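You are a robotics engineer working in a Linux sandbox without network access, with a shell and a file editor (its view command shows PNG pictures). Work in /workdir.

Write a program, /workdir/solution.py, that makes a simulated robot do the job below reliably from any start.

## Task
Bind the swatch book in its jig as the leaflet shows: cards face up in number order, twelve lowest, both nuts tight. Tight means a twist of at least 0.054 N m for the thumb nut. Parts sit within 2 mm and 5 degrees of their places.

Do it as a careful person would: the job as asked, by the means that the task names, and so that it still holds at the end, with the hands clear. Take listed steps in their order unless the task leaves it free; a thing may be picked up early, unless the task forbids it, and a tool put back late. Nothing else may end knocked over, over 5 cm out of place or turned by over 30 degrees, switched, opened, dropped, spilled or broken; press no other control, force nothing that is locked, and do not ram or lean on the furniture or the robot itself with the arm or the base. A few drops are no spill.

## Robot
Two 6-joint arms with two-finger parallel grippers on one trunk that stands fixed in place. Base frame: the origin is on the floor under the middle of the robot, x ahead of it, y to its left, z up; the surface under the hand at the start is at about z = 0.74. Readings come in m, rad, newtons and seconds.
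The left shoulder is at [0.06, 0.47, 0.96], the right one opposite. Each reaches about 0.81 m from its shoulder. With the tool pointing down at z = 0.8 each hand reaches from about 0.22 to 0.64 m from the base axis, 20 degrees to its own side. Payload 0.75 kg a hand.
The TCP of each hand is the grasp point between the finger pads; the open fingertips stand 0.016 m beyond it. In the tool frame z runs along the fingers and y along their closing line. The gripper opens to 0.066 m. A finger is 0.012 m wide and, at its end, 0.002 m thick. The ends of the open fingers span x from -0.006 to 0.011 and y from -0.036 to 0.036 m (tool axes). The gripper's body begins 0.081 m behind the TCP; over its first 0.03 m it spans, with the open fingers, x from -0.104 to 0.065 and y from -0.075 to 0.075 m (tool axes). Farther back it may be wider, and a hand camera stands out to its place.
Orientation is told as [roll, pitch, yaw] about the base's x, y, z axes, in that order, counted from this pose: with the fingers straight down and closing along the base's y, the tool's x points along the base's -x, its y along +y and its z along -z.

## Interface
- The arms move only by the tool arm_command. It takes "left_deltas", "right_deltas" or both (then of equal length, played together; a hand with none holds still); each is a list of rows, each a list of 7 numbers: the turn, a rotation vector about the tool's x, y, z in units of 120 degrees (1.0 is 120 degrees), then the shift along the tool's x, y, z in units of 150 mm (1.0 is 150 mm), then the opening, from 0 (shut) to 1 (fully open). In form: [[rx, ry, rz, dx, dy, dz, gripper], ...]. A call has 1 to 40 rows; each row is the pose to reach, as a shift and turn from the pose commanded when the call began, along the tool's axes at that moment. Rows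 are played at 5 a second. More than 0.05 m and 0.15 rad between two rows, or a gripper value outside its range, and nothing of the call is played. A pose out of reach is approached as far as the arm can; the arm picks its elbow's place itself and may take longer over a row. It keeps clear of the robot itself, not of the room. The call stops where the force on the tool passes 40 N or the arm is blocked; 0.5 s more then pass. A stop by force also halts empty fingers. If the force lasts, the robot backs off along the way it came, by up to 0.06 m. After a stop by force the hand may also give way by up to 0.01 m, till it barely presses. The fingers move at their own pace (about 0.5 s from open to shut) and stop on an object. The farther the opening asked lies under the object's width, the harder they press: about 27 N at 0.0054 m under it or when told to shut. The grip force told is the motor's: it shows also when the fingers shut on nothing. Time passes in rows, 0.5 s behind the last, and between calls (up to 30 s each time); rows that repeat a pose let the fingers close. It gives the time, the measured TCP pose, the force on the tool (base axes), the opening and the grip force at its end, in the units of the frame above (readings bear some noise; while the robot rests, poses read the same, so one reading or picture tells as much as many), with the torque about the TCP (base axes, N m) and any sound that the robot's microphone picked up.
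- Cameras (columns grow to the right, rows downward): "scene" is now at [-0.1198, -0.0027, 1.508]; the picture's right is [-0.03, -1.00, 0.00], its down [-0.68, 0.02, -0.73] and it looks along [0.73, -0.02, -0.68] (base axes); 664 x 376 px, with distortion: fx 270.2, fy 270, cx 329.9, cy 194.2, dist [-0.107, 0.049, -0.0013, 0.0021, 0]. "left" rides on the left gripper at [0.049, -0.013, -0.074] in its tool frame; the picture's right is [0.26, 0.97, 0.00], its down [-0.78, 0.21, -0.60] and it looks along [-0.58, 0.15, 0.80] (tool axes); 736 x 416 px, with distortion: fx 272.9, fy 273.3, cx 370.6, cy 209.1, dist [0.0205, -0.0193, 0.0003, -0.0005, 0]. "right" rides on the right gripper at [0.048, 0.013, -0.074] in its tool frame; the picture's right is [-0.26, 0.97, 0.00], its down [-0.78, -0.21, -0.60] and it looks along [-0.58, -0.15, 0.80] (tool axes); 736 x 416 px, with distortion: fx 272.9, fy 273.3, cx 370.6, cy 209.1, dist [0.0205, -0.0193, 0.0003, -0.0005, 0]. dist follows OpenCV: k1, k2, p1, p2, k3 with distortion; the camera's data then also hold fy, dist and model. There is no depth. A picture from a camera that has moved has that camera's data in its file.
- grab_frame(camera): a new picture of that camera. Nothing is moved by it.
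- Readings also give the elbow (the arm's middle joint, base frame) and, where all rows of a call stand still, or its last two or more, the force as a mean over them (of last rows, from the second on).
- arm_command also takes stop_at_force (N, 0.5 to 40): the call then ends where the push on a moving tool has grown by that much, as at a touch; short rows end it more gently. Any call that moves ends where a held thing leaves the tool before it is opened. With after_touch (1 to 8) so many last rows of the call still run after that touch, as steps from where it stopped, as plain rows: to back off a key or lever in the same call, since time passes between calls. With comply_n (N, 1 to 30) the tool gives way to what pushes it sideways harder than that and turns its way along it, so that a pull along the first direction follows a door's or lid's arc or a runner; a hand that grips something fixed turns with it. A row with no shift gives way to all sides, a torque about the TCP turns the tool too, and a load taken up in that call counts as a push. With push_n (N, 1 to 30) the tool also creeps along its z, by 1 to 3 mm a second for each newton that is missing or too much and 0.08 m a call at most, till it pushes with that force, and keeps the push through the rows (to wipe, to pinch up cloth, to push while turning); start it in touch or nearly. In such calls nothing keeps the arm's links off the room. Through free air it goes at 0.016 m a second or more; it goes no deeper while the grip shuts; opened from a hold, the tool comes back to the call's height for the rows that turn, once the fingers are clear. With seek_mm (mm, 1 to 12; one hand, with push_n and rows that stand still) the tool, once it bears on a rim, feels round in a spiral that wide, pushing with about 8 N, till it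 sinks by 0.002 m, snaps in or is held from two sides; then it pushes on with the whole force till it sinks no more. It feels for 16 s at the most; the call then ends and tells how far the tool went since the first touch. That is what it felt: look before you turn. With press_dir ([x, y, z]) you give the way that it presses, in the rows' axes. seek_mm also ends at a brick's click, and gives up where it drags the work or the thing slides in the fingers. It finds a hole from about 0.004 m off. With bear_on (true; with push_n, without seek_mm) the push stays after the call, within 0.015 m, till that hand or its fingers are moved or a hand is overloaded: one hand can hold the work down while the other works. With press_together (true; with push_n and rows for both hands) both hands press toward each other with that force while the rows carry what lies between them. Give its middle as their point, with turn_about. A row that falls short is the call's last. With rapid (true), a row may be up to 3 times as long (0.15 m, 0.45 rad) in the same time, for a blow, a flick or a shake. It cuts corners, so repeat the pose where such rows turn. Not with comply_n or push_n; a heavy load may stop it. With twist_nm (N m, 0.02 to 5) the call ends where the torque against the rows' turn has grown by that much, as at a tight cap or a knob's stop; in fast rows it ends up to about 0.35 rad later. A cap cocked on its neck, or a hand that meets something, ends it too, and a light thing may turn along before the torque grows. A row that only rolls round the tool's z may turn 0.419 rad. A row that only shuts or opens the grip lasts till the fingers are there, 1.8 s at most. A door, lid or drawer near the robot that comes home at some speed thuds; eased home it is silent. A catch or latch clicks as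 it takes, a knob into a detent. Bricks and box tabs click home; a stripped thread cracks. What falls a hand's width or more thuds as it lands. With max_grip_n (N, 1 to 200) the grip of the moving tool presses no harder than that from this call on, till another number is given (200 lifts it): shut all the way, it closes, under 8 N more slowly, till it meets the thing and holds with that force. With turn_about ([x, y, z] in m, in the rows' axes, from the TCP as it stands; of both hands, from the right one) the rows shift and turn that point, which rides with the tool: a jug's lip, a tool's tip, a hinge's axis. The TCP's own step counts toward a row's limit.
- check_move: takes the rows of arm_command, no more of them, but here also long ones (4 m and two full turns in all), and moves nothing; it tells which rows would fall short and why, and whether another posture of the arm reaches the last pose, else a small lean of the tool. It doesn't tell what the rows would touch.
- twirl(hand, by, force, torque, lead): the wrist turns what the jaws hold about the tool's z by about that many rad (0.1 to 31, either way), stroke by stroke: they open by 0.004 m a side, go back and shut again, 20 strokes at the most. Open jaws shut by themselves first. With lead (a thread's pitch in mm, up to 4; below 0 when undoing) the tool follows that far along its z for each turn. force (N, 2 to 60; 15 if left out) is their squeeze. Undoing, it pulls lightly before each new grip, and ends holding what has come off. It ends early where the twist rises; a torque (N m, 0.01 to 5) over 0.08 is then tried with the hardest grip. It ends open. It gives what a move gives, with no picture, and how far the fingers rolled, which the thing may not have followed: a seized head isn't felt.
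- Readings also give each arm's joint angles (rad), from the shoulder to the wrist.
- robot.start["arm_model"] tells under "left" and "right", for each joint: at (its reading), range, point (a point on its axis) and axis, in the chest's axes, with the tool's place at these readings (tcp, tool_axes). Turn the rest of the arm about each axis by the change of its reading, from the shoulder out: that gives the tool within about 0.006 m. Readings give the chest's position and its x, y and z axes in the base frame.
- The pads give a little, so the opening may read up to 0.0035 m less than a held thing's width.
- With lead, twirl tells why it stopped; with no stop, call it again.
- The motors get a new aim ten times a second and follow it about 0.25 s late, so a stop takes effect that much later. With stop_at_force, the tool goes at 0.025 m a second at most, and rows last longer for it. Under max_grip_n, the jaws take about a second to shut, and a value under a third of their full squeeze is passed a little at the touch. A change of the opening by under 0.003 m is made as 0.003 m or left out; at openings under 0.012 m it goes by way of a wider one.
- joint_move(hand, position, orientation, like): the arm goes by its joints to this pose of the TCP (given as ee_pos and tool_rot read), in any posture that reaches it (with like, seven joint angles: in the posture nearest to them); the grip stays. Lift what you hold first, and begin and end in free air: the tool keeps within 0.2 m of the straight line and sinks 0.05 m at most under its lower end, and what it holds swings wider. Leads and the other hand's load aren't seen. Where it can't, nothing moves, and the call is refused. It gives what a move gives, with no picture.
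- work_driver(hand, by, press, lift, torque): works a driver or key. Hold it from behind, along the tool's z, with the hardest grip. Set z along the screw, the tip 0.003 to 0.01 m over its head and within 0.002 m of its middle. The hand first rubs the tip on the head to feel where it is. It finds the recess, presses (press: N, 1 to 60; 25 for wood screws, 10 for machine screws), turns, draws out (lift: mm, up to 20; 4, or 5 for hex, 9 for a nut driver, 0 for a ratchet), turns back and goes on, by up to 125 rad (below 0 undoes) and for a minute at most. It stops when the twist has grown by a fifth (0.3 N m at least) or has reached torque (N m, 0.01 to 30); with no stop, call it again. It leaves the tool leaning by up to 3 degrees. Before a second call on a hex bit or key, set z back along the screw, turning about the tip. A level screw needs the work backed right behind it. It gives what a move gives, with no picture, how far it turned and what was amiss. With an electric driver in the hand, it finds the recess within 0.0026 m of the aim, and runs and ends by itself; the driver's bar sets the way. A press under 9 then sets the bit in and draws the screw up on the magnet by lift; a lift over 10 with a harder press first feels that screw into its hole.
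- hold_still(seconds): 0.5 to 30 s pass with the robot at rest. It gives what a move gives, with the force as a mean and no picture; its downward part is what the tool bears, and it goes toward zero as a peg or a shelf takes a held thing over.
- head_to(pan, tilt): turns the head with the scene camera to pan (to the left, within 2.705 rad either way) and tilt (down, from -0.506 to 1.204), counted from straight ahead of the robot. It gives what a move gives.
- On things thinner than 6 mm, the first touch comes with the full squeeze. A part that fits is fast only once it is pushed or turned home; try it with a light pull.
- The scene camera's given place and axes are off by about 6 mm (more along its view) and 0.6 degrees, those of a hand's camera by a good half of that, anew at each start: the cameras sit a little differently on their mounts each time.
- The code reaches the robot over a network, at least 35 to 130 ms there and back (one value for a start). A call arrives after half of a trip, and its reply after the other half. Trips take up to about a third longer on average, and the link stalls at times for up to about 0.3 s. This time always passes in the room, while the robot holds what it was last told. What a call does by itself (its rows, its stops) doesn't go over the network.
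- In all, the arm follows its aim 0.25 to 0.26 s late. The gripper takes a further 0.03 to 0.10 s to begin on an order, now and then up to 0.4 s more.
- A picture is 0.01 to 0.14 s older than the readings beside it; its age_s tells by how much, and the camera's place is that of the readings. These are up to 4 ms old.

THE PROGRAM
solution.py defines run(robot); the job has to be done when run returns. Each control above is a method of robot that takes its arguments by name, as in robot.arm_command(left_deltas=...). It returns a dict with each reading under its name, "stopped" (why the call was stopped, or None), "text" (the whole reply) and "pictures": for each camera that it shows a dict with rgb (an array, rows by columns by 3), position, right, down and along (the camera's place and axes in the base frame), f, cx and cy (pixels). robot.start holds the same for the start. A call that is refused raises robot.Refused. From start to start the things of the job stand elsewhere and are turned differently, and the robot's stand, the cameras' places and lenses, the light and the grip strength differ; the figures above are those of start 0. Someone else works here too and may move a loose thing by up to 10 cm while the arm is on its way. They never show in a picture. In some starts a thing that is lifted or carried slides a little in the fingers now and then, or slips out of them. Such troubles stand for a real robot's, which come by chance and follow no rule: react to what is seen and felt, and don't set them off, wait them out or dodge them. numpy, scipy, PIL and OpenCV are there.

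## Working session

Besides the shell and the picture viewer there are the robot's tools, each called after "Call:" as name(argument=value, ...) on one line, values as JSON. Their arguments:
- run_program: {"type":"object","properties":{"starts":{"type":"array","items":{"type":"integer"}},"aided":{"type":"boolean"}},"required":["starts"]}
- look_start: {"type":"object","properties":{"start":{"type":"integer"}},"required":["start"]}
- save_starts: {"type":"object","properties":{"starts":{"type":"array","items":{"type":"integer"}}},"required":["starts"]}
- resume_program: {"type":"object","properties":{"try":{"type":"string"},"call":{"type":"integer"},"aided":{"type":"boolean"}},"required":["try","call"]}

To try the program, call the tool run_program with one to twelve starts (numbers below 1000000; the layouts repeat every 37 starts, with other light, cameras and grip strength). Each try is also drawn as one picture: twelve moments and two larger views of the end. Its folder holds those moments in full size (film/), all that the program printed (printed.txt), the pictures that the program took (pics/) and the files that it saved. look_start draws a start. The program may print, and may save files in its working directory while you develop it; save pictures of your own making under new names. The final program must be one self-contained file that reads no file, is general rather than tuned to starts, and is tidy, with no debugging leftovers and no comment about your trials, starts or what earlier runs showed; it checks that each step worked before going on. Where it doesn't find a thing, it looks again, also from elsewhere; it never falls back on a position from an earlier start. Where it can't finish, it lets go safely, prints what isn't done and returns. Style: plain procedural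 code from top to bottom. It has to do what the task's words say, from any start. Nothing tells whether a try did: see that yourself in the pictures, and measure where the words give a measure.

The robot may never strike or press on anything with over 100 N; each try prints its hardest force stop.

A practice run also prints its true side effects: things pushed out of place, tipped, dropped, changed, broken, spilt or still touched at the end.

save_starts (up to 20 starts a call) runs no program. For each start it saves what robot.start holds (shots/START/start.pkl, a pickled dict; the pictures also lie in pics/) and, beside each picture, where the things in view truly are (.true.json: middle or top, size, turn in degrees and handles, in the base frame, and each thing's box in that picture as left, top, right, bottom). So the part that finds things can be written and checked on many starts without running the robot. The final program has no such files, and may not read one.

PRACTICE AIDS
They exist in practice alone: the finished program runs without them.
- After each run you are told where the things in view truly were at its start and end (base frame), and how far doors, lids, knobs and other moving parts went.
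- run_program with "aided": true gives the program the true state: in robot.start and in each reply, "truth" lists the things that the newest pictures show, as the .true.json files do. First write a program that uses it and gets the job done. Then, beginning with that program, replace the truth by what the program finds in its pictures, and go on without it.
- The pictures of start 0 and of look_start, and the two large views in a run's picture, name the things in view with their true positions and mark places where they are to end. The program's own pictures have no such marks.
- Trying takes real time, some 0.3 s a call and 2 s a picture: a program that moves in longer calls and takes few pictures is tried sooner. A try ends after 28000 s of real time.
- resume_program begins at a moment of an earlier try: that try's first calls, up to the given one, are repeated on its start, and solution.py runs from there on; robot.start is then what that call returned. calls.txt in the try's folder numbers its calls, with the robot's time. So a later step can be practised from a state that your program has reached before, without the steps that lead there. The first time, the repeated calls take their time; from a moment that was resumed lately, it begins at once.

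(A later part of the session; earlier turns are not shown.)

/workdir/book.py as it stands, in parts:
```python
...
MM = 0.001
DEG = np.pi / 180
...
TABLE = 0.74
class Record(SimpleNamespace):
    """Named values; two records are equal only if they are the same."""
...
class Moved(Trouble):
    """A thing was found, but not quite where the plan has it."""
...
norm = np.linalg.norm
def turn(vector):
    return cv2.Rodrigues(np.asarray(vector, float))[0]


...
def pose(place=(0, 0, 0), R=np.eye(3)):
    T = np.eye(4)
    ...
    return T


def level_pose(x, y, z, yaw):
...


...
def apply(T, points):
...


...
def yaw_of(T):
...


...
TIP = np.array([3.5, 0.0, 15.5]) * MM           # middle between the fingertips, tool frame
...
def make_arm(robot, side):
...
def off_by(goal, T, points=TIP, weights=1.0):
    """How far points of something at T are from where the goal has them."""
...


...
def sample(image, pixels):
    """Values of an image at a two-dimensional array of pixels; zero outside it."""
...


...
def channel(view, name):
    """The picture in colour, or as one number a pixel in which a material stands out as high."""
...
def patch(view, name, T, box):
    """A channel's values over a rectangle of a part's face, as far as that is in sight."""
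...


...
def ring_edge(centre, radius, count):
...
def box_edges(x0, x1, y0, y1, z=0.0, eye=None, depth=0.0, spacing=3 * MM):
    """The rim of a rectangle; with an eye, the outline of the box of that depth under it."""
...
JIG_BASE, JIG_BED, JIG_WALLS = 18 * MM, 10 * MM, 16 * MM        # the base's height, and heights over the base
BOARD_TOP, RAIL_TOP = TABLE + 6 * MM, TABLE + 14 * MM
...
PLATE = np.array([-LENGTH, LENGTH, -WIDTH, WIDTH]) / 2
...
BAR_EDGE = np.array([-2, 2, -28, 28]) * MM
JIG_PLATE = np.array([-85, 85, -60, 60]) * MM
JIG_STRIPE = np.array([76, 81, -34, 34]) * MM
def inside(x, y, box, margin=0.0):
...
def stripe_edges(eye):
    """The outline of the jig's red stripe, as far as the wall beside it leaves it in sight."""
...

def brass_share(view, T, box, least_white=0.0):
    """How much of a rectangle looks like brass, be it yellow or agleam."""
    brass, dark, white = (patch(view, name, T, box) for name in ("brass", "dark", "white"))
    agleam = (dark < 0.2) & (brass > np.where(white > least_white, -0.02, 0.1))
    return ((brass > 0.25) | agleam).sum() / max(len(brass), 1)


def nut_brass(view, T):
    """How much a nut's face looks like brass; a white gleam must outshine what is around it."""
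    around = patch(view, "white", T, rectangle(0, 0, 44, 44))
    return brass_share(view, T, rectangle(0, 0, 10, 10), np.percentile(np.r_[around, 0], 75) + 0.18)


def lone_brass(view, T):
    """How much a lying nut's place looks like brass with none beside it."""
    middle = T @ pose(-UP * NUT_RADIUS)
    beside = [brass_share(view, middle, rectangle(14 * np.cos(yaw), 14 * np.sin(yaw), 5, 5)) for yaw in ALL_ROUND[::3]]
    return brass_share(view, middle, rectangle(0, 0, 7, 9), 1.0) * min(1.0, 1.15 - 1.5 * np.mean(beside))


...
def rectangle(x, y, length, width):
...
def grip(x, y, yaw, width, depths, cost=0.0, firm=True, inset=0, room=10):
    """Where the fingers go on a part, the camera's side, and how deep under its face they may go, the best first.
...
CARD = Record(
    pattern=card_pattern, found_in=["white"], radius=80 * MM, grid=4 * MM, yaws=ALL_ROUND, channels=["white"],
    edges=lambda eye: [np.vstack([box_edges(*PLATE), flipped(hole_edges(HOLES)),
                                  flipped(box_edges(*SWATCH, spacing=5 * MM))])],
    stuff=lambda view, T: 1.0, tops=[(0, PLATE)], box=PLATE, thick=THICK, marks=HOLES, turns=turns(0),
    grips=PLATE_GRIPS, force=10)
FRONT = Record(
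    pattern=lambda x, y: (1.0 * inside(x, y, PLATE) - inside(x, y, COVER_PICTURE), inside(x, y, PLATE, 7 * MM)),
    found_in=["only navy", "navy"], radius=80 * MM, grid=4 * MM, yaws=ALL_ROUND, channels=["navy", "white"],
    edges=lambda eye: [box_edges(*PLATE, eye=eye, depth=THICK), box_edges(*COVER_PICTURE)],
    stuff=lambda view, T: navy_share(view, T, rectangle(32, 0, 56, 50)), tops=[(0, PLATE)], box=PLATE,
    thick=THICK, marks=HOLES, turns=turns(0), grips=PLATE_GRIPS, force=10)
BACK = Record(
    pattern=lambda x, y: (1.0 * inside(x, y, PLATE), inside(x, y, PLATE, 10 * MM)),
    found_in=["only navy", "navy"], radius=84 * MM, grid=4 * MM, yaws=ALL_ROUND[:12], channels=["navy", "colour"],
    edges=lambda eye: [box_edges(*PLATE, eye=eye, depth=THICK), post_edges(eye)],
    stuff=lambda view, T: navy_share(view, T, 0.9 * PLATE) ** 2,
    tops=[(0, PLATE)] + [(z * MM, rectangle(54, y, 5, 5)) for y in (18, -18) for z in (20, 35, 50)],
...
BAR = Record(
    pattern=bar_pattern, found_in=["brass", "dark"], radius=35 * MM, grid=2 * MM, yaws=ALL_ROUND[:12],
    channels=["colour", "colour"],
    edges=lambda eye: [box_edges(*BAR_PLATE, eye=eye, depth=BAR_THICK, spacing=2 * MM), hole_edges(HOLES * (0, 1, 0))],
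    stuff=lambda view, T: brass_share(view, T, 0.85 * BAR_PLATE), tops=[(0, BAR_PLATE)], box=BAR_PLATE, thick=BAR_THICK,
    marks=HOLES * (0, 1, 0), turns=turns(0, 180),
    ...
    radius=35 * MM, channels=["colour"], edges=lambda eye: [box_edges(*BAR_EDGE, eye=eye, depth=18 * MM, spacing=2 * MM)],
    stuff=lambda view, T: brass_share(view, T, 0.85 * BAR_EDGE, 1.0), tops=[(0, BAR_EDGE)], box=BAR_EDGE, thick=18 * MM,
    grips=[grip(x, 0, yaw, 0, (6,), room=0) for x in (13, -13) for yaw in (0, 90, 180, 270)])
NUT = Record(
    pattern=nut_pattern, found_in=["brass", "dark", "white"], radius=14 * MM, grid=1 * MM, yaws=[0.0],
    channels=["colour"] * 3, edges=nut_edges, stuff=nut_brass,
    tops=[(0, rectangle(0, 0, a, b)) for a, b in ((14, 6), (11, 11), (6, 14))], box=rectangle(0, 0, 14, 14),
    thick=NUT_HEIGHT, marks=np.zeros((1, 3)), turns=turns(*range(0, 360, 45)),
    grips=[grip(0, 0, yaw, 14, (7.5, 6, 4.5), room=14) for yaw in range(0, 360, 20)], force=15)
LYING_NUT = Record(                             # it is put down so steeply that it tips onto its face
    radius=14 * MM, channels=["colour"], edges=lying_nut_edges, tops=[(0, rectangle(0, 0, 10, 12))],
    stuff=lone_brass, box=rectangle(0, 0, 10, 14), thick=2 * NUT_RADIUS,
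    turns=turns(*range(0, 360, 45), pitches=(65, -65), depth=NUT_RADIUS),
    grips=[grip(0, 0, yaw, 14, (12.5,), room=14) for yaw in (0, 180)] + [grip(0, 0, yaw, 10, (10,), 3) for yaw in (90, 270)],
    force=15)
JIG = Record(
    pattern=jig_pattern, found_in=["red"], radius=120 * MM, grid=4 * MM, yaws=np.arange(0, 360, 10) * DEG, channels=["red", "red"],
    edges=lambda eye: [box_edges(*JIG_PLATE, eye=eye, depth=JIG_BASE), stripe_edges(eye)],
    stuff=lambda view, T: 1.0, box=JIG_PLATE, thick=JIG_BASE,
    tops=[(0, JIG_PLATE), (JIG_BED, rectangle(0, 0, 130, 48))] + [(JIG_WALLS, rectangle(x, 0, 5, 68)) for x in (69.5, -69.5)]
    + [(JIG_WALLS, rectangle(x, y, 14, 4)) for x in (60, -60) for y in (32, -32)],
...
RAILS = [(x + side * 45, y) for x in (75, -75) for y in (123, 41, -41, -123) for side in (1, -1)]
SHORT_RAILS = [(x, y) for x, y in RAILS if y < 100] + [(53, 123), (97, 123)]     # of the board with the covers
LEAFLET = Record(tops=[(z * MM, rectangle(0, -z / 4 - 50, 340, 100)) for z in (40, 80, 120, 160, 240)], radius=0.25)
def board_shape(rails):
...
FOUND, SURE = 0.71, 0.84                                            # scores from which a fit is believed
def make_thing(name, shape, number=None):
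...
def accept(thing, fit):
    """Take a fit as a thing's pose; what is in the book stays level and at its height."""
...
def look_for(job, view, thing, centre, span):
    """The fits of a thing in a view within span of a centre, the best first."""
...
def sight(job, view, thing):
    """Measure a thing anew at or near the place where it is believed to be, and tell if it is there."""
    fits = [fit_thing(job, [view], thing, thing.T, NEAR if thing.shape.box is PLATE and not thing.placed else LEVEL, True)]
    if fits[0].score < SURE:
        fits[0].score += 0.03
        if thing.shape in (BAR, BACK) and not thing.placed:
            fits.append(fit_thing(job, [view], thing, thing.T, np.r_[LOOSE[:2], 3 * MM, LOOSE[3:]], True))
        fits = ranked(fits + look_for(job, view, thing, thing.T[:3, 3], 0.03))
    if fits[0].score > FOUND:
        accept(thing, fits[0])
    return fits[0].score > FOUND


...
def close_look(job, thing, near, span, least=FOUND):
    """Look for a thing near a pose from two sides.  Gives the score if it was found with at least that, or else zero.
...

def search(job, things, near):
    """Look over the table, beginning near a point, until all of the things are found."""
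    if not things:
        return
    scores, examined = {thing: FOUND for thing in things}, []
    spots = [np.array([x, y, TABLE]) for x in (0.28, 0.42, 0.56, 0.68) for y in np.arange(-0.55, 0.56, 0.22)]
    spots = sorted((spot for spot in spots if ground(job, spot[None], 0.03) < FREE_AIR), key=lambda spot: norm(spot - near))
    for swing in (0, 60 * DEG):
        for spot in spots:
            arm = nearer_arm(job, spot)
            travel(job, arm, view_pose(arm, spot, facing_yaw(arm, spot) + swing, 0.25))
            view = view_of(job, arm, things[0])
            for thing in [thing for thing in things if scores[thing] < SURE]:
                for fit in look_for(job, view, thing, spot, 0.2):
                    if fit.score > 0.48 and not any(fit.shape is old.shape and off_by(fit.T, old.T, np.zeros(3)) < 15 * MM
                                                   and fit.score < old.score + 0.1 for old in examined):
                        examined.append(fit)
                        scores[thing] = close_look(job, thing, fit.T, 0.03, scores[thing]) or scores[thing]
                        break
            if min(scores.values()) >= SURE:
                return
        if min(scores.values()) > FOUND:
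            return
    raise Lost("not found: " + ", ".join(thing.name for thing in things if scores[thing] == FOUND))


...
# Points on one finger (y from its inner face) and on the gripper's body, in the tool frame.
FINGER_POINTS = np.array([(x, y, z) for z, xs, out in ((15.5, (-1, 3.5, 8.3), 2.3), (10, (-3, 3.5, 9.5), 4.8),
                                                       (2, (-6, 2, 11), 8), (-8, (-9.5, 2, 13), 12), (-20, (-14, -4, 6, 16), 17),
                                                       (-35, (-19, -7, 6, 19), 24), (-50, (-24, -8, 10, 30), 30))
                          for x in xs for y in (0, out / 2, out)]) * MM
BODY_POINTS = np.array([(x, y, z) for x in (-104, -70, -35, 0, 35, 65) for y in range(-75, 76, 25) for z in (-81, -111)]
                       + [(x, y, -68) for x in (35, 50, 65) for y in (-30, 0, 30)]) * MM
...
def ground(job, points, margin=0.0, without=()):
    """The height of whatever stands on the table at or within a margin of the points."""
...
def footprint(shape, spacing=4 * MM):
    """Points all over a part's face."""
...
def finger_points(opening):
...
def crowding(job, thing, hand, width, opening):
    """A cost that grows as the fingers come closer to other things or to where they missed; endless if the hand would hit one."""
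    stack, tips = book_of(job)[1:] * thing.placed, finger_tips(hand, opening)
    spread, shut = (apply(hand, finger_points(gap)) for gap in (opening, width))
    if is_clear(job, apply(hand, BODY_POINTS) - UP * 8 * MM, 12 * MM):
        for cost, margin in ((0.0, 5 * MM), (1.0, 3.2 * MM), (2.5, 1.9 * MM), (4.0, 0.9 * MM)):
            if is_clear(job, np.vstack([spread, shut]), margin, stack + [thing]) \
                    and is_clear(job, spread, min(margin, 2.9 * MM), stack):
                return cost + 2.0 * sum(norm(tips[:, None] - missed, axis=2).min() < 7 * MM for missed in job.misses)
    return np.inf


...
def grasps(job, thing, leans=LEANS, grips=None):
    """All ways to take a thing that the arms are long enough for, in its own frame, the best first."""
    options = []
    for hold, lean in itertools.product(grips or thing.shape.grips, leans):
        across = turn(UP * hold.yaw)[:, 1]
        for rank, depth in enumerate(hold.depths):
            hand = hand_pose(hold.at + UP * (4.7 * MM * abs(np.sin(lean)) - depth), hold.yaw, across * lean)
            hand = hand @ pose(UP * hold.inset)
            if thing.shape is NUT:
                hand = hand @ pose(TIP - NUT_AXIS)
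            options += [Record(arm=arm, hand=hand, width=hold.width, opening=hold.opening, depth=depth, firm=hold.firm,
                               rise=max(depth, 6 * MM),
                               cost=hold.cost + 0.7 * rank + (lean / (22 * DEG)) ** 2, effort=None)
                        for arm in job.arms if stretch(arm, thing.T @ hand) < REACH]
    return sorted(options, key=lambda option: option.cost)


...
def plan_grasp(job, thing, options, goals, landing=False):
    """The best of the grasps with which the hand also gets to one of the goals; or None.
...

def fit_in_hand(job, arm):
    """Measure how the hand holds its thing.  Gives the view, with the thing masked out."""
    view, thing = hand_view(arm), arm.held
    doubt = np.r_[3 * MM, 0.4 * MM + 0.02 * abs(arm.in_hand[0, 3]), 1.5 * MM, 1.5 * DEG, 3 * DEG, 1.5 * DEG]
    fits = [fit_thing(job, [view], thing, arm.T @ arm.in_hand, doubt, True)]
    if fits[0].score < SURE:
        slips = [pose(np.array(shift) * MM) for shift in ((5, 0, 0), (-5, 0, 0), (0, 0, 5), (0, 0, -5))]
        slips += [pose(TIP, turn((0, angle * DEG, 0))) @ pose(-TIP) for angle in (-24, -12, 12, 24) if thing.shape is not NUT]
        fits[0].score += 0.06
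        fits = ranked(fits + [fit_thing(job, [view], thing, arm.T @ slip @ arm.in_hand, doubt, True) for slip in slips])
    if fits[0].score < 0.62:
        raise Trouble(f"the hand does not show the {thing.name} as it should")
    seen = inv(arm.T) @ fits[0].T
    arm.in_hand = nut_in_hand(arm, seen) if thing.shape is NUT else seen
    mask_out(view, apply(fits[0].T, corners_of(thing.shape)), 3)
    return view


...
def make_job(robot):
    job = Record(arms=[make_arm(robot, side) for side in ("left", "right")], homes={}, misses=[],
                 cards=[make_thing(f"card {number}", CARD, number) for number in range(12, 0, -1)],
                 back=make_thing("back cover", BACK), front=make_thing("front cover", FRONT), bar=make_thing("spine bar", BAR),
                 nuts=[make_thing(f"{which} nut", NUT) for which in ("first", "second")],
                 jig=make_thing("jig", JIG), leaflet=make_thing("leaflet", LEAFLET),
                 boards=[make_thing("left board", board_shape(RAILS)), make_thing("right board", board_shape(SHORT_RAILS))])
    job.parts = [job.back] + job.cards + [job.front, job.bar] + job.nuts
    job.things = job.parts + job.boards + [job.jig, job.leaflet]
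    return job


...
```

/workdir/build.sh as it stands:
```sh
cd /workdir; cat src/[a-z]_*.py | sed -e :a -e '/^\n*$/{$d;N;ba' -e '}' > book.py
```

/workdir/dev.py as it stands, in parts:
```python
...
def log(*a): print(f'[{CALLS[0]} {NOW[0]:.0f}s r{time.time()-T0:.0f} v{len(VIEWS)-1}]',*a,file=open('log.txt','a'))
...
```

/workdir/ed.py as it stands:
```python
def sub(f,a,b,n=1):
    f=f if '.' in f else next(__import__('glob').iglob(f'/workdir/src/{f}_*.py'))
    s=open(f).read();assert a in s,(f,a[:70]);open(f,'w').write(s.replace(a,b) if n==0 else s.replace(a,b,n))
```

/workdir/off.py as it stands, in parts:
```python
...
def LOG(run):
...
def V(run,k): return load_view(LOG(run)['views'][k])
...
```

```bash
cd /workdir; cp -r src src_v5; cat off.py; cat > e20.py <<'EOF'
from ed import sub
sub('d','''def brass_share(view, T, box, least_white=0.0):
    """How much of a rectangle looks like brass, be it yellow or agleam."""
    brass, dark, white = (patch(view, name, T, box) for name in ("brass", "dark", "white"))
    agleam = (dark < 0.2) & (brass > np.where(white > least_white, -0.02, 0.1))
    return ((brass > 0.25) | agleam).sum() / max(len(brass), 1)


def nut_brass(view, T):
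    """How much a nut's face looks like brass; a white gleam must outshine what is around it."""
    around = patch(view, "white", T, rectangle(0, 0, 44, 44))
    return brass_share(view, T, rectangle(0, 0, 10, 10), np.percentile(np.r_[around, 0], 75) + 0.18)
''','''def brass_share(view, T, box, least_white=0.0):
    """How much of a rectangle looks like brass: yellow, agleam and yellowish, or agleam and at least so white."""
    brass, dark, white = (patch(view, name, T, box) for name in ("brass", "dark", "white"))
    agleam = (dark < 0.2) & (brass > np.where(white > least_white, -0.02, 0.1))
    return ((brass > 0.25) | agleam).sum() / max(len(brass), 1)


def nut_brass(view, T):
    """How much a nut's face looks like brass about its hole; a white gleam must outshine what is around it."""
    around = np.percentile(np.r_[patch(view, "white", T, rectangle(0, 0, 44, 44)), 0], 75)
    ring = [rectangle(x, y, 3, 3) for x, y in ((5, 0), (0, 5), (-5, 0), (0, -5))]
    brass, dark, white = (np.concatenate([patch(view, name, T, box) for box in ring]) for name in ("brass", "dark", "white"))
    agleam = ((dark < 0.2) & (brass > 0.1)) | ((dark < 0.3) & (brass > -0.02) & (white > around + 0.1))
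    return ((brass > 0.25) | agleam).sum() / max(len(brass), 1)
''')
sub('d','''def brass_share(view, T, box, least_white=0.0):
    """How much of a rectangle looks like brass: yellow, agleam and yellowish, or agleam and at least so white."""
    brass, dark, white = (patch(view, name, T, box) for name in ("brass", "dark", "white"))
    agleam = (dark < 0.2) & (brass > np.where(white > least_white, -0.02, 0.1))
    return ((brass > 0.25) | agleam).sum() / max(len(brass), 1)
''','''def brass_share(view, T, box, tinge=-0.02):
    """How much of a rectangle looks like brass: yellow, or agleam with at least such a tinge of yellow."""
    brass, dark = (patch(view, name, T, box) for name in ("brass", "dark"))
    return ((brass > 0.25) | ((dark < 0.2) & (brass > tinge))).sum() / max(len(brass), 1)
''')
sub('d','rectangle(0, 0, 7, 9), 1.0)','rectangle(0, 0, 7, 9), 0.1)')
sub('d','0.85 * BAR_EDGE, 1.0)','0.85 * BAR_EDGE, 0.1)')
sub('f','''    if fits[0].score > FOUND:
        accept(thing, fits[0])
    return fits[0].score > FOUND
''','''    as_expected = fits[0].shape is thing.shape and off_by(fits[0].T, thing.T, np.zeros(3)) < 2.5 * MM
    if fits[0].score + 0.06 * as_expected < FOUND:
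        return False
    accept(thing, fits[0])
    return True
''')
sub('f','''def search(job, things, near):''','''def is_worth_a_look(fit, examined):
    """Is a fit promising, and better than any that was examined at its place?"""
    return fit.score > 0.48 and not any(fit.shape is old.shape and fit.score < old.score + 0.1
                                        and off_by(fit.T, old.T, np.zeros(3)) < 15 * MM for old in examined)


def search(job, things, near):''')
sub('f','''                for fit in look_for(job, view, thing, spot, 0.2):
                    if fit.score > 0.48 and not any(fit.shape is old.shape and off_by(fit.T, old.T, np.zeros(3)) < 15 * MM
                                                   and fit.score < old.score + 0.1 for old in examined):
                        examined.append(fit)
                        scores[thing] = close_look(job, thing, fit.T, 0.03, scores[thing]) or scores[thing]
                        break
''','''                promising = (fit for fit in look_for(job, view, thing, spot, 0.2) if is_worth_a_look(fit, examined))
                for fit in itertools.islice(promising, 2):
                    if scores[thing] < SURE:
                        examined.append(fit)
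                        scores[thing] = close_look(job, thing, fit.T, 0.03, scores[thing]) or scores[thing]
''')
sub('g','''            options += [Record(arm=arm, hand=hand, width=hold.width, opening=hold.opening, depth=depth, firm=hold.firm,
                               rise=max(depth, 6 * MM),
                               cost=hold.cost + 0.7 * rank + (lean / (22 * DEG)) ** 2, effort=None)
''','''            cost = hold.cost + 0.7 * rank + (lean / (22 * DEG)) ** 2
            options += [Record(arm=arm, hand=hand, width=hold.width, opening=hold.opening, firm=hold.firm,
                               depth=depth, rise=max(depth, 6 * MM), cost=cost, effort=None)
''')
sub('g','''"""A cost that grows as the fingers come closer to other things or to where they missed; endless if the hand would hit one."""''',
'''"""A cost that grows as the fingers near other things or places where they missed; endless if the hand would hit."""''')
EOF
python e20.py && sh build.sh && awk 'length>125{print FILENAME":"FNR": "length}' src/*.py | wc -l; awk 'length>128{print FILENAME":"FNR": "length": "$0}' src/*.py
python - <<'EOF'
import re,ast
s=open('/workdir/book.py').read()
t=ast.parse(s)
names=[n.name for n in t.body if isinstance(n,(ast.FunctionDef,ast.ClassDef))]+[x.id for n in t.body if isinstance(n,ast.Assign) for tt in n.targets for x in ast.walk(tt) if isinstance(x,ast.Name)]
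print([n for n in names if len(re.findall(r'\b'+n+r'\b',s))<2])
EOF
python -m pyflakes book.py 2>&1 | head
```

```text
# offline replay helpers
from show import *
import dev
dev.log=lambda *a:None
_L={}
def LOG(run):
    if run not in _L: _L.clear();_L[run]=pickle.load(open(f'/workdir/runs/{run}/log.pkl','rb'))
    return _L[run]
def job_at(run,call):
    L=LOG(run);c=max([k for k in L['ck'] if k<=call] or [min(L['ck'])]);job=restore(None,run,c);job.by={t.name:t for t in job.things};return job
def V(run,k): return load_view(LOG(run)['views'][k])
def replay(job,run,ks,f,*a):
    vs=[V(run,k) for k in ks];it=iter(vs);VIEWS.append(dict(marks=[]))
    book.travel=lambda *a:None;book.hand_view=lambda arm:next(it)
    return f(job,*a),vs
12
src/c_vision.py:178: 129:     """The pose that lays the shape's edges on those in the views.  doubt is the guess's standard error along and about the axes.
src/d_shapes.py:63: 132:     return 0.4 * inside(x, y, JIG_PLATE) + inside(x, y, JIG_STRIPE), inside(x, y, JIG_PLATE, 12 * MM) & ~inside(x, y, PLATE, 4 * MM)
src/d_shapes.py:196: 131:     pattern=jig_pattern, found_in=["red"], radius=120 * MM, grid=4 * MM, yaws=np.arange(0, 360, 10) * DEG, channels=["red", "red"],
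src/e_survey.py:18: 130:     swatch, face = patch(view, "colour", T, np.array([-12, 36, -20, 10]) * MM), patch(view, "colour", T, rectangle(15, 0, 70, 53))
src/f_find.py:126: 130:     guesses = sorted((guess for guess in guesses if shape.stuff(view, guess) > 0.15), key=lambda guess: -shape.stuff(view, guess))
src/g_plan.py:5: 129:                                                        (2, (-6, 2, 11), 8), (-8, (-9.5, 2, 13), 12), (-20, (-14, -4, 6, 16), 17),
src/h_hand.py:49: 133:         if thing.shape is not shape or off_by(planned @ grasp.hand, thing.T @ grasp.hand, finger_points(grasp.opening)[:9]) > 6 * MM:
src/i_book.py:164: 131:     followed, stayed = (norm(sample(channel(after, "colour"), pixels) - sample(channel(before, "colour"), was), axis=2)[seen].sum()
['run']
python3.13: No module named pyflakes
```

```bash
cd /workdir; awk 'length>124{print FILENAME":"FNR": "length": "$0}' src/*.py; grep -c . runs/038_start184/log.txt; grep -E "gripnut|sight (first|second)" runs/038_start184/log.txt | head -8
```

```text
src/c_vision.py:178: 129:     """The pose that lays the shape's edges on those in the views.  doubt is the guess's standard error along and about the axes.
src/c_vision.py:209: 127:     return Record(T=T, seen=len(good) / sum(f.count for f in found), support=(support + good.mean()) / 2 if close else support,
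src/d_shapes.py:63: 132:     return 0.4 * inside(x, y, JIG_PLATE) + inside(x, y, JIG_STRIPE), inside(x, y, JIG_PLATE, 12 * MM) & ~inside(x, y, PLATE, 4 * MM)
src/d_shapes.py:104: 125:     brass, dark, white = (np.concatenate([patch(view, name, T, box) for box in ring]) for name in ("brass", "dark", "white"))
src/d_shapes.py:193: 125:     grips=[grip(0, 0, yaw, 14, (12.5,), room=14) for yaw in (0, 180)] + [grip(0, 0, yaw, 10, (10,), 3) for yaw in (90, 270)],
src/d_shapes.py:196: 131:     pattern=jig_pattern, found_in=["red"], radius=120 * MM, grid=4 * MM, yaws=np.arange(0, 360, 10) * DEG, channels=["red", "red"],
src/d_shapes.py:199: 125:     tops=[(0, JIG_PLATE), (JIG_BED, rectangle(0, 0, 130, 48))] + [(JIG_WALLS, rectangle(x, 0, 5, 68)) for x in (69.5, -69.5)]
src/d_shapes.py:201: 125:     grips=[grip(x, 0, yaw, 48, (-1.5,), abs(x) / 30, room=18) for x in (0, 20, -20, 35, -35) for yaw in (0, 180)], force=200)
src/d_shapes.py:212: 125:     return Record(tops=[(0, box)] + [(RAIL_TOP - BOARD_TOP, rectangle(x, y, 8, 44)) for x, y in rails], box=box, radius=0.23,
src/e_survey.py:18: 130:     swatch, face = patch(view, "colour", T, np.array([-12, 36, -20, 10]) * MM), patch(view, "colour", T, rectangle(15, 0, 70, 53))
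src/f_find.py:45: 125:     level, slopes = level_pose(*T[:3, 3], yaw_of(T)), np.array(list(itertools.product(np.linspace(-0.6, 0.6, 61), repeat=2)))
src/f_find.py:126: 130:     guesses = sorted((guess for guess in guesses if shape.stuff(view, guess) > 0.15), key=lambda guess: -shape.stuff(view, guess))
src/g_plan.py:5: 129:                                                        (2, (-6, 2, 11), 8), (-8, (-9.5, 2, 13), 12), (-20, (-14, -4, 6, 16), 17),
src/g_plan.py:155: 125:     on_cards, crowded = ((ground(job, points, margin, [other for other in job.things if other not in others]) > TABLE).any(1)
src/h_hand.py:18: 126:         slips += [pose(TIP, turn((0, angle * DEG, 0))) @ pose(-TIP) for angle in (-24, -12, 12, 24) if thing.shape is not NUT]
src/h_hand.py:49: 133:         if thing.shape is not shape or off_by(planned @ grasp.hand, thing.T @ grasp.hand, finger_points(grasp.opening)[:9]) > 6 * MM:
src/h_hand.py:150: 126:         if not grasp and not choice and thing.shape is LYING_NUT and (shift := plan_grasp(job, thing, options, [spot], True)):
src/i_book.py:164: 131:     followed, stayed = (norm(sample(channel(after, "colour"), pixels) - sample(channel(before, "colour"), was), axis=2)[seen].sum()
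src/i_book.py:180: 125:     for offset in [np.zeros(3), *ring_edge(np.zeros(3), 1.2 * MM, 5)[::-1, :3], *ring_edge(np.zeros(3), 2.2 * MM, 6)[:, :3]]:
src/j_job.py:113: 127:                  back=make_thing("back cover", BACK), front=make_thing("front cover", FRONT), bar=make_thing("spine bar", BAR),
434
[665 1080s r1412 v172] sight first nut True s0.88/0.88/1.00 [ 466.23 -398.36   10.06] y-0.0 t0.0 d [-3.65 -1.06 -0.14]  
[688 1125s r1438 v178] sight first nut True s0.93/0.93/1.00 [ 439.29 -402.1    10.36] y0.0 t0.1 d [ 0.    0.04 -0.26]  
[708 1150s r1492 v181] sight first nut True s0.84/0.84/0.99 [421.62  69.83  78.54] y89.6 t0.0 d [ 0.3   0.25 -0.07]  
[711 1158s r1496 v182] sight first nut True s0.96/0.96/1.00 [421.35  68.6   78.55] y89.6 t0.0 d [-0.27 -1.23  0.01]  
[754 1212s r1622 v187] gripnut s0.92/0.92/1.00 d [-0.31  0.03  0.  ] in tool [0.29 0.07]
[769 1229s r1659 v188] gripnut s0.81/0.81/1.00 d [0.53 0.27 0.  ] in tool [-0.35  0.2 ]
[780 1244s r1694 v189] gripnut s0.92/0.92/1.00 d [-0.56  0.95  0.  ] in tool [1.15 0.43]
[791 1258s r1732 v190] gripnut s0.83/0.83/1.00 d [ 0.96 -0.13  0.  ] in tool [ 1.26 -0.28]
```

```bash
cd /workdir; cat > e21.py <<'EOF'
from ed import sub
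sub('c','''"""The pose that lays the shape's edges on those in the views.  doubt is the guess's standard error along and about the axes.

    The result also tells what share of the edges is in sight, what share of those was found, and the fit's information.
''','''"""The pose that lays the shape's edges on those in the views.

    doubt is the guess's standard error along and about the axes.
    The result also tells what share of the edges is in sight, what share of those was found, and the fit's information.
''')
sub('c','''    return Record(T=T, seen=len(good) / sum(f.count for f in found), support=(support + good.mean()) / 2 if close else support,
''','''    return Record(T=T, seen=len(good) / sum(f.count for f in found),
                  support=(support + good.mean()) / 2 if close else support,
''')
sub('d','''    return 0.4 * inside(x, y, JIG_PLATE) + inside(x, y, JIG_STRIPE), inside(x, y, JIG_PLATE, 12 * MM) & ~inside(x, y, PLATE, 4 * MM)
''','''    counts = inside(x, y, JIG_PLATE, 12 * MM) & ~inside(x, y, PLATE, 4 * MM)
    return 0.4 * inside(x, y, JIG_PLATE) + inside(x, y, JIG_STRIPE), counts
''')
sub('d','''    brass, dark, white = (np.concatenate([patch(view, name, T, box) for box in ring]) for name in ("brass", "dark", "white"))
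''','''    brass, dark, white = (np.hstack([patch(view, name, T, box) for box in ring]) for name in ("brass", "dark", "white"))
''')
sub('d','''    grips=[grip(0, 0, yaw, 14, (12.5,), room=14) for yaw in (0, 180)] + [grip(0, 0, yaw, 10, (10,), 3) for yaw in (90, 270)],
    force=15)''','''    grips=[grip(0, 0, yaw, 14, (12.5,), room=14) for yaw in (0, 180)]
    + [grip(0, 0, yaw, 10, (10,), 3) for yaw in (90, 270)], force=15)''')
sub('d','''    pattern=jig_pattern, found_in=["red"], radius=120 * MM, grid=4 * MM, yaws=np.arange(0, 360, 10) * DEG, channels=["red", "red"],
    edges=lambda eye: [box_edges(*JIG_PLATE, eye=eye, depth=JIG_BASE), stripe_edges(eye)],
    stuff=lambda view, T: 1.0, box=JIG_PLATE, thick=JIG_BASE,
    tops=[(0, JIG_PLATE), (JIG_BED, rectangle(0, 0, 130, 48))] + [(JIG_WALLS, rectangle(x, 0, 5, 68)) for x in (69.5, -69.5)]
    + [(JIG_WALLS, rectangle(x, y, 14, 4)) for x in (60, -60) for y in (32, -32)],
    grips=[grip(x, 0, yaw, 48, (-1.5,), abs(x) / 30, room=18) for x in (0, 20, -20, 35, -35) for yaw in (0, 180)], force=200)
''','''    pattern=jig_pattern, found_in=["red"], radius=120 * MM, grid=4 * MM, yaws=np.arange(0, 360, 10) * DEG,
    channels=["red", "red"], edges=lambda eye: [box_edges(*JIG_PLATE, eye=eye, depth=JIG_BASE), stripe_edges(eye)],
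    stuff=lambda view, T: 1.0, box=JIG_PLATE, thick=JIG_BASE,
    tops=[(0, JIG_PLATE), (JIG_BED, rectangle(0, 0, 130, 48))]
    + [(JIG_WALLS, rectangle(x, 0, 5, 68)) for x in (69.5, -69.5)]
    + [(JIG_WALLS, rectangle(x, y, 14, 4)) for x in (60, -60) for y in (32, -32)],
    grips=[grip(x, 0, yaw, 48, (-1.5,), abs(x) / 30, room=18) for x in (0, 20, -20, 35, -35) for yaw in (0, 180)],
    force=200)
''')
sub('d','''    return Record(tops=[(0, box)] + [(RAIL_TOP - BOARD_TOP, rectangle(x, y, 8, 44)) for x, y in rails], box=box, radius=0.23,
                  channels=["red"], edges=lambda eye: [box_edges(*box, eye=eye, depth=BOARD_TOP - TABLE, spacing=6 * MM)],
                  grips=[grip(x, y, yaw, 8, (-2,), abs(x) / 30, room=18) for x, y in rails for yaw in (90, 270)], force=200)
''','''    return Record(
        tops=[(0, box)] + [(RAIL_TOP - BOARD_TOP, rectangle(x, y, 8, 44)) for x, y in rails], box=box, radius=0.23,
        channels=["red"], edges=lambda eye: [box_edges(*box, eye=eye, depth=BOARD_TOP - TABLE, spacing=6 * MM)],
        grips=[grip(x, y, yaw, 8, (-2,), abs(x) / 30, room=18) for x, y in rails for yaw in (90, 270)], force=200)
''')
sub('e','''    swatch, face = patch(view, "colour", T, np.array([-12, 36, -20, 10]) * MM), patch(view, "colour", T, rectangle(15, 0, 70, 53))
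''','''    swatch, face = (patch(view, "colour", T, box) for box in (rectangle(12, -5, 48, 30), rectangle(15, 0, 70, 53)))
''')
sub('f','''    level, slopes = level_pose(*T[:3, 3], yaw_of(T)), np.array(list(itertools.product(np.linspace(-0.6, 0.6, 61), repeat=2)))
    points = footprint(BAR, 3 * MM)
''','''    level, points = level_pose(*T[:3, 3], yaw_of(T)), footprint(BAR, 3 * MM)
    slopes = np.array(list(itertools.product(np.linspace(-0.6, 0.6, 61), repeat=2)))
''')
sub('f','''    guesses = sorted((guess for guess in guesses if shape.stuff(view, guess) > 0.15), key=lambda guess: -shape.stuff(view, guess))
''','''    guesses = sorted((T for T in guesses if shape.stuff(view, T) > 0.15), key=lambda T: -shape.stuff(view, T))
''')
sub('g','''FINGER_POINTS = np.array([(x, y, z) for z, xs, out in ((15.5, (-1, 3.5, 8.3), 2.3), (10, (-3, 3.5, 9.5), 4.8),
                                                       (2, (-6, 2, 11), 8), (-8, (-9.5, 2, 13), 12), (-20, (-14, -4, 6, 16), 17),
                                                       (-35, (-19, -7, 6, 19), 24), (-50, (-24, -8, 10, 30), 30))
                          for x in xs for y in (0, out / 2, out)]) * MM
''','''FINGER_SECTIONS = ((15.5, (-1, 3.5, 8.3), 2.3), (10, (-3, 3.5, 9.5), 4.8), (2, (-6, 2, 11), 8), (-8, (-9.5, 2, 13), 12),
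                   (-20, (-14, -4, 6, 16), 17), (-35, (-19, -7, 6, 19), 24), (-50, (-24, -8, 10, 30), 30))
FINGER_POINTS = np.array([(x, y, z) for z, xs, out in FINGER_SECTIONS for x in xs for y in (0, out / 2, out)]) * MM
''')
sub('g','''    on_cards, crowded = ((ground(job, points, margin, [other for other in job.things if other not in others]) > TABLE).any(1)
                         for margin, others in ((12 * MM, sheets), (16 * MM, small)))
''','''    on_cards, crowded = ((ground(job, points, margin, set(job.things) - set(others)) > TABLE).any(1)
                         for margin, others in ((12 * MM, sheets), (16 * MM, small)))
''')
sub('h','''        slips += [pose(TIP, turn((0, angle * DEG, 0))) @ pose(-TIP) for angle in (-24, -12, 12, 24) if thing.shape is not NUT]
''','''        if thing.shape is not NUT:
            slips += [pose(TIP, turn((0, angle * DEG, 0))) @ pose(-TIP) for angle in (-24, -12, 12, 24)]
''')
sub('h','''        if thing.shape is not shape or off_by(planned @ grasp.hand, thing.T @ grasp.hand, finger_points(grasp.opening)[:9]) > 6 * MM:
''','''        tips = apply(grasp.hand, finger_points(grasp.opening)[:9])
        if thing.shape is not shape or off_by(planned, thing.T, tips) > 6 * MM:
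''')
sub('h','''        if not grasp and not choice and thing.shape is LYING_NUT and (shift := plan_grasp(job, thing, options, [spot], True)):
            choice = shift, spot
''','''        if not grasp and not choice and thing.shape is LYING_NUT:
            as_it_lies = plan_grasp(job, thing, options, [spot], landing=True)
            choice = as_it_lies and (as_it_lies, spot)
''')
sub('i','''    followed, stayed = (norm(sample(channel(after, "colour"), pixels) - sample(channel(before, "colour"), was), axis=2)[seen].sum()
                        for pixels in (was, now))
''','''    old, new = sample(channel(before, "colour"), was), channel(after, "colour")
    followed, stayed = (norm(sample(new, pixels) - old, axis=2)[seen].sum() for pixels in (was, now))
''')
sub('i','''    for offset in [np.zeros(3), *ring_edge(np.zeros(3), 1.2 * MM, 5)[::-1, :3], *ring_edge(np.zeros(3), 2.2 * MM, 6)[:, :3]]:
''','''    near, far = (ring_edge(np.zeros(3), radius * MM, count)[:, :3] for radius, count in ((1.2, 5), (2.2, 6)))
    for offset in [np.zeros(3), *near[::-1], *far]:
''')
sub('j','''    job = Record(arms=[make_arm(robot, side) for side in ("left", "right")], homes={}, misses=[],
                 cards=[make_thing(f"card {number}", CARD, number) for number in range(12, 0, -1)],
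                 back=make_thing("back cover", BACK), front=make_thing("front cover", FRONT), bar=make_thing("spine bar", BAR),
                 nuts=[make_thing(f"{which} nut", NUT) for which in ("first", "second")],
                 jig=make_thing("jig", JIG), leaflet=make_thing("leaflet", LEAFLET),
                 boards=[make_thing("left board", board_shape(RAILS)), make_thing("right board", board_shape(SHORT_RAILS))])
''','''    job = Record(
        arms=[make_arm(robot, side) for side in ("left", "right")], homes={}, misses=[],
        cards=[make_thing(f"card {number}", CARD, number) for number in range(12, 0, -1)],
        back=make_thing("back cover", BACK), front=make_thing("front cover", FRONT), bar=make_thing("spine bar", BAR),
        nuts=[make_thing(f"{which} nut", NUT) for which in ("first", "second")],
        jig=make_thing("jig", JIG), leaflet=make_thing("leaflet", LEAFLET),
        boards=[make_thing("left board", board_shape(RAILS)), make_thing("right board", board_shape(SHORT_RAILS))])
''')
EOF
python e21.py && sh build.sh && awk 'length>124{print FILENAME":"FNR": "length": "$0}' src/*.py
cat > t28.py <<'EOF'
# regression of nut_brass at the poses where nuts were accepted
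from off import *
import glob,re,importlib.util
def old_brass(view,T):
    around=patch(view,"white",T,rectangle(0,0,44,44));lw=np.percentile(np.r_[around,0],75)+.18
    brass,dark,white=(patch(view,name,T,rectangle(0,0,10,10)) for name in("brass","dark","white"))
    ag=(dark<.2)&(brass>np.where(white>lw,-.02,.1));return ((brass>.25)|ag).sum()/max(len(brass),1)
for run in sorted(p.split('/')[1] for p in glob.glob('runs/03[389]*/log.pkl')):
    L=LOG(run);R=[]
    for k,d in enumerate(L['views']):
        if d['tag'] in('fit_in_hand',): continue
        for n,T in d['marks']:
            if isinstance(n,str) and n=='NUT':
                v=V(run,k);R.append((old_brass(v,T),book.nut_brass(v,T)))
    if R:
        R=np.minimum(np.array(R)/.75,1);print(run,len(R),R.mean(0).round(2),'worse',(R[:,1]<R[:,0]-.05).sum(),R[R[:,1]<R[:,0]-.05].round(2).tolist()[:4],'better',(R[:,1]>R[:,0]+.05).sum())
EOF
python t28.py; timeout 500 python dry.py 2>&1 | tail -5
```

```text
033_start39 24 [1. 1.] worse 0 [] better 0
033_start51 4 [1. 1.] worse 0 [] better 0
038_start149 22 [1. 1.] worse 0 [] better 0
038_start160 2 [1. 1.] worse 0 [] better 0
038_start162 29 [1. 1.] worse 1 [[1.0, 0.88]] better 0
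038_start184 28 [0.99 0.99] worse 0 [] better 1
039_start28 15 [0.94 0.95] worse 0 [] better 1
039_start30 15 [1. 1.] worse 0 [] better 0
039_start4 22 [0.95 0.93] worse 3 [[1.0, 0.94], [1.0, 0.85], [0.92, 0.64]] better 0
039_start9 21 [0.88 0.88] worse 0 [] better 1
32 12s >jigR-155 bacR(7) 11L(4) ~spiR ~secR >lefL-78 >rigR-68 froR spiR firR ~secR secL >>jigR159 >lefL78 >rigR68
33 5s >jigR-25 bacR ~spiR ~secR ~firR froR spiR firR secR >>jigR29
34 11s >jigL-80 bacR(5) ~spiR 2R(3) froR(3) ~spiR(4) spiL ~firR firL ~secR(4) secL >>jigL84
35 17s >jigR-155 ~bacR(5) bacR >lefL-48 froR(6) spiR >>firR ~firR firR ~secR(4) secL >>jigR159 >lefL48
36 14s >jigL-80 ~secR(4) ~bacR bacR(5) 2R(3) froR(4) >>spiR ~spiR(6) spiL ~firR firL ~secR secL >>jigL84
```

```bash
cd /workdir; cat > e22.py <<'EOF'
from ed import sub
sub('a','''class Moved(Trouble):
    """A thing was found, but not quite where the plan has it."""
''','''class Moved(Trouble):
    """A thing was found, but not quite where the plan has it."""


MISHAPS = (Trouble, ValueError)                 # a degenerate fit or plan raises the latter
''')
sub('h','''        except Trouble as trouble:
            losses''','''        except MISHAPS as trouble:
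            losses''')
sub('j','''    except Trouble as trouble:
        print(f"Stopped''','''    except MISHAPS as trouble:
        print(f"Stopped''')
sub('j','contextlib.suppress(Trouble)','contextlib.suppress(*MISHAPS)')
EOF
python e22.py; sh build.sh; cp main_dev.py solution.py; python -c "import book"; cat dry.py | head -40
```

```text
# kinematic dry run of the planner on true layouts
import sys,json,pickle,time
import book
from book import *
from dev import NAMES
import importlib;importlib.reload(book)
from book import *
def true_job(s,rng):
    job=make_job(Record(start=pickle.load(open(f'shots/{s}/start.pkl','rb'))));tr={}
    for c in('left','right','scene'): tr.update({t['name'].split()[0]:t for t in json.load(open(f'shots/{s}/pics/000_{c}.true.json'))['things']})
    P=lambda t,z:level_pose(*t['centre'][:2],z,np.radians(t['yaw']+180))
    ref=None
    for c in job.cards+[job.front]:
        t=tr.get(NAMES[c.number-1] if c.number else 'front')
        c.T=P(t,ON_RAILS) if t else None
    if any(c.T is None for c in job.cards+[job.front]) or 'back' not in tr or 'spine' not in tr: return None
    job.jig.T=P(tr['binding'],TABLE+JIG_BASE);jy=job.jig.T[1,3]
    for b,side in zip(job.boards,(1,-1)): b.T=board_pose([c.T for c in job.cards if side*(c.T[1,3]-jy)>0])
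    job.boards[1].T=board_pose([c.T for c in job.cards+[job.front] if c.T[1,3]<jy]) if 0 else job.boards[1].T
    job.leaflet.T=level_pose(job.jig.T[0,3]+.19,jy,TABLE,np.pi/2)
    t=tr['back'];job.back.T=P(t,t['foot_top_z'][0]+.003+.065*np.sin(np.radians(t['tilt'])))
    t=tr['spine'];job.bar.T=P(t,t['centre'][2]+.002)
    for n in job.nuts:
        while 1:
            T=level_pose(*job.boards[1].T[:2,3]+rng.uniform(-.22,.22,2),0,0);g=ground(job,apply(T,footprint(NUT)),.002)
            if np.ptp(g)<1e-3 and g.max()<ON_RAILS+.001 and T[0,3]>.27 and T[1,3]>-.6: break
        n.T=shifted(T,z=g.max()+.01)
    return job
EV=[]
from builtins import print
def ev(t,g,k=''): EV.append(f"{k}{t.name.replace('card ','').split()[0][:3]}{g.arm.side[0].upper()}"+(f'({g.total:.0f})' if getattr(g,'total',0)>3 else ''))
def pick(job,t,g):
    if t.shape is not CARD or g.total>3: ev(t,g)
    g.arm.held,g.arm.in_hand,g.arm.grasp=t,inv(g.hand),g;t.T=None
def set_down(job,arm,spot): arm.held.T,arm.held=spot,None;EV[-1]='~'+EV[-1]
def insert(job,arm,k): arm.held.T=seats(job,arm.held)[k];arm.held=None
def start_nut(job,arm):
    h=upright_hand(arm,seats(job,arm.held)[0][:3,3],-140*DEG)
    if strain(arm,h,.025)>3: EV.append(f'NUTSTRAIN{strain(arm,h,.025):.0f}')
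    arm.held.T=shifted(seats(job,arm.held)[0],z=-.007);arm.held=None
```

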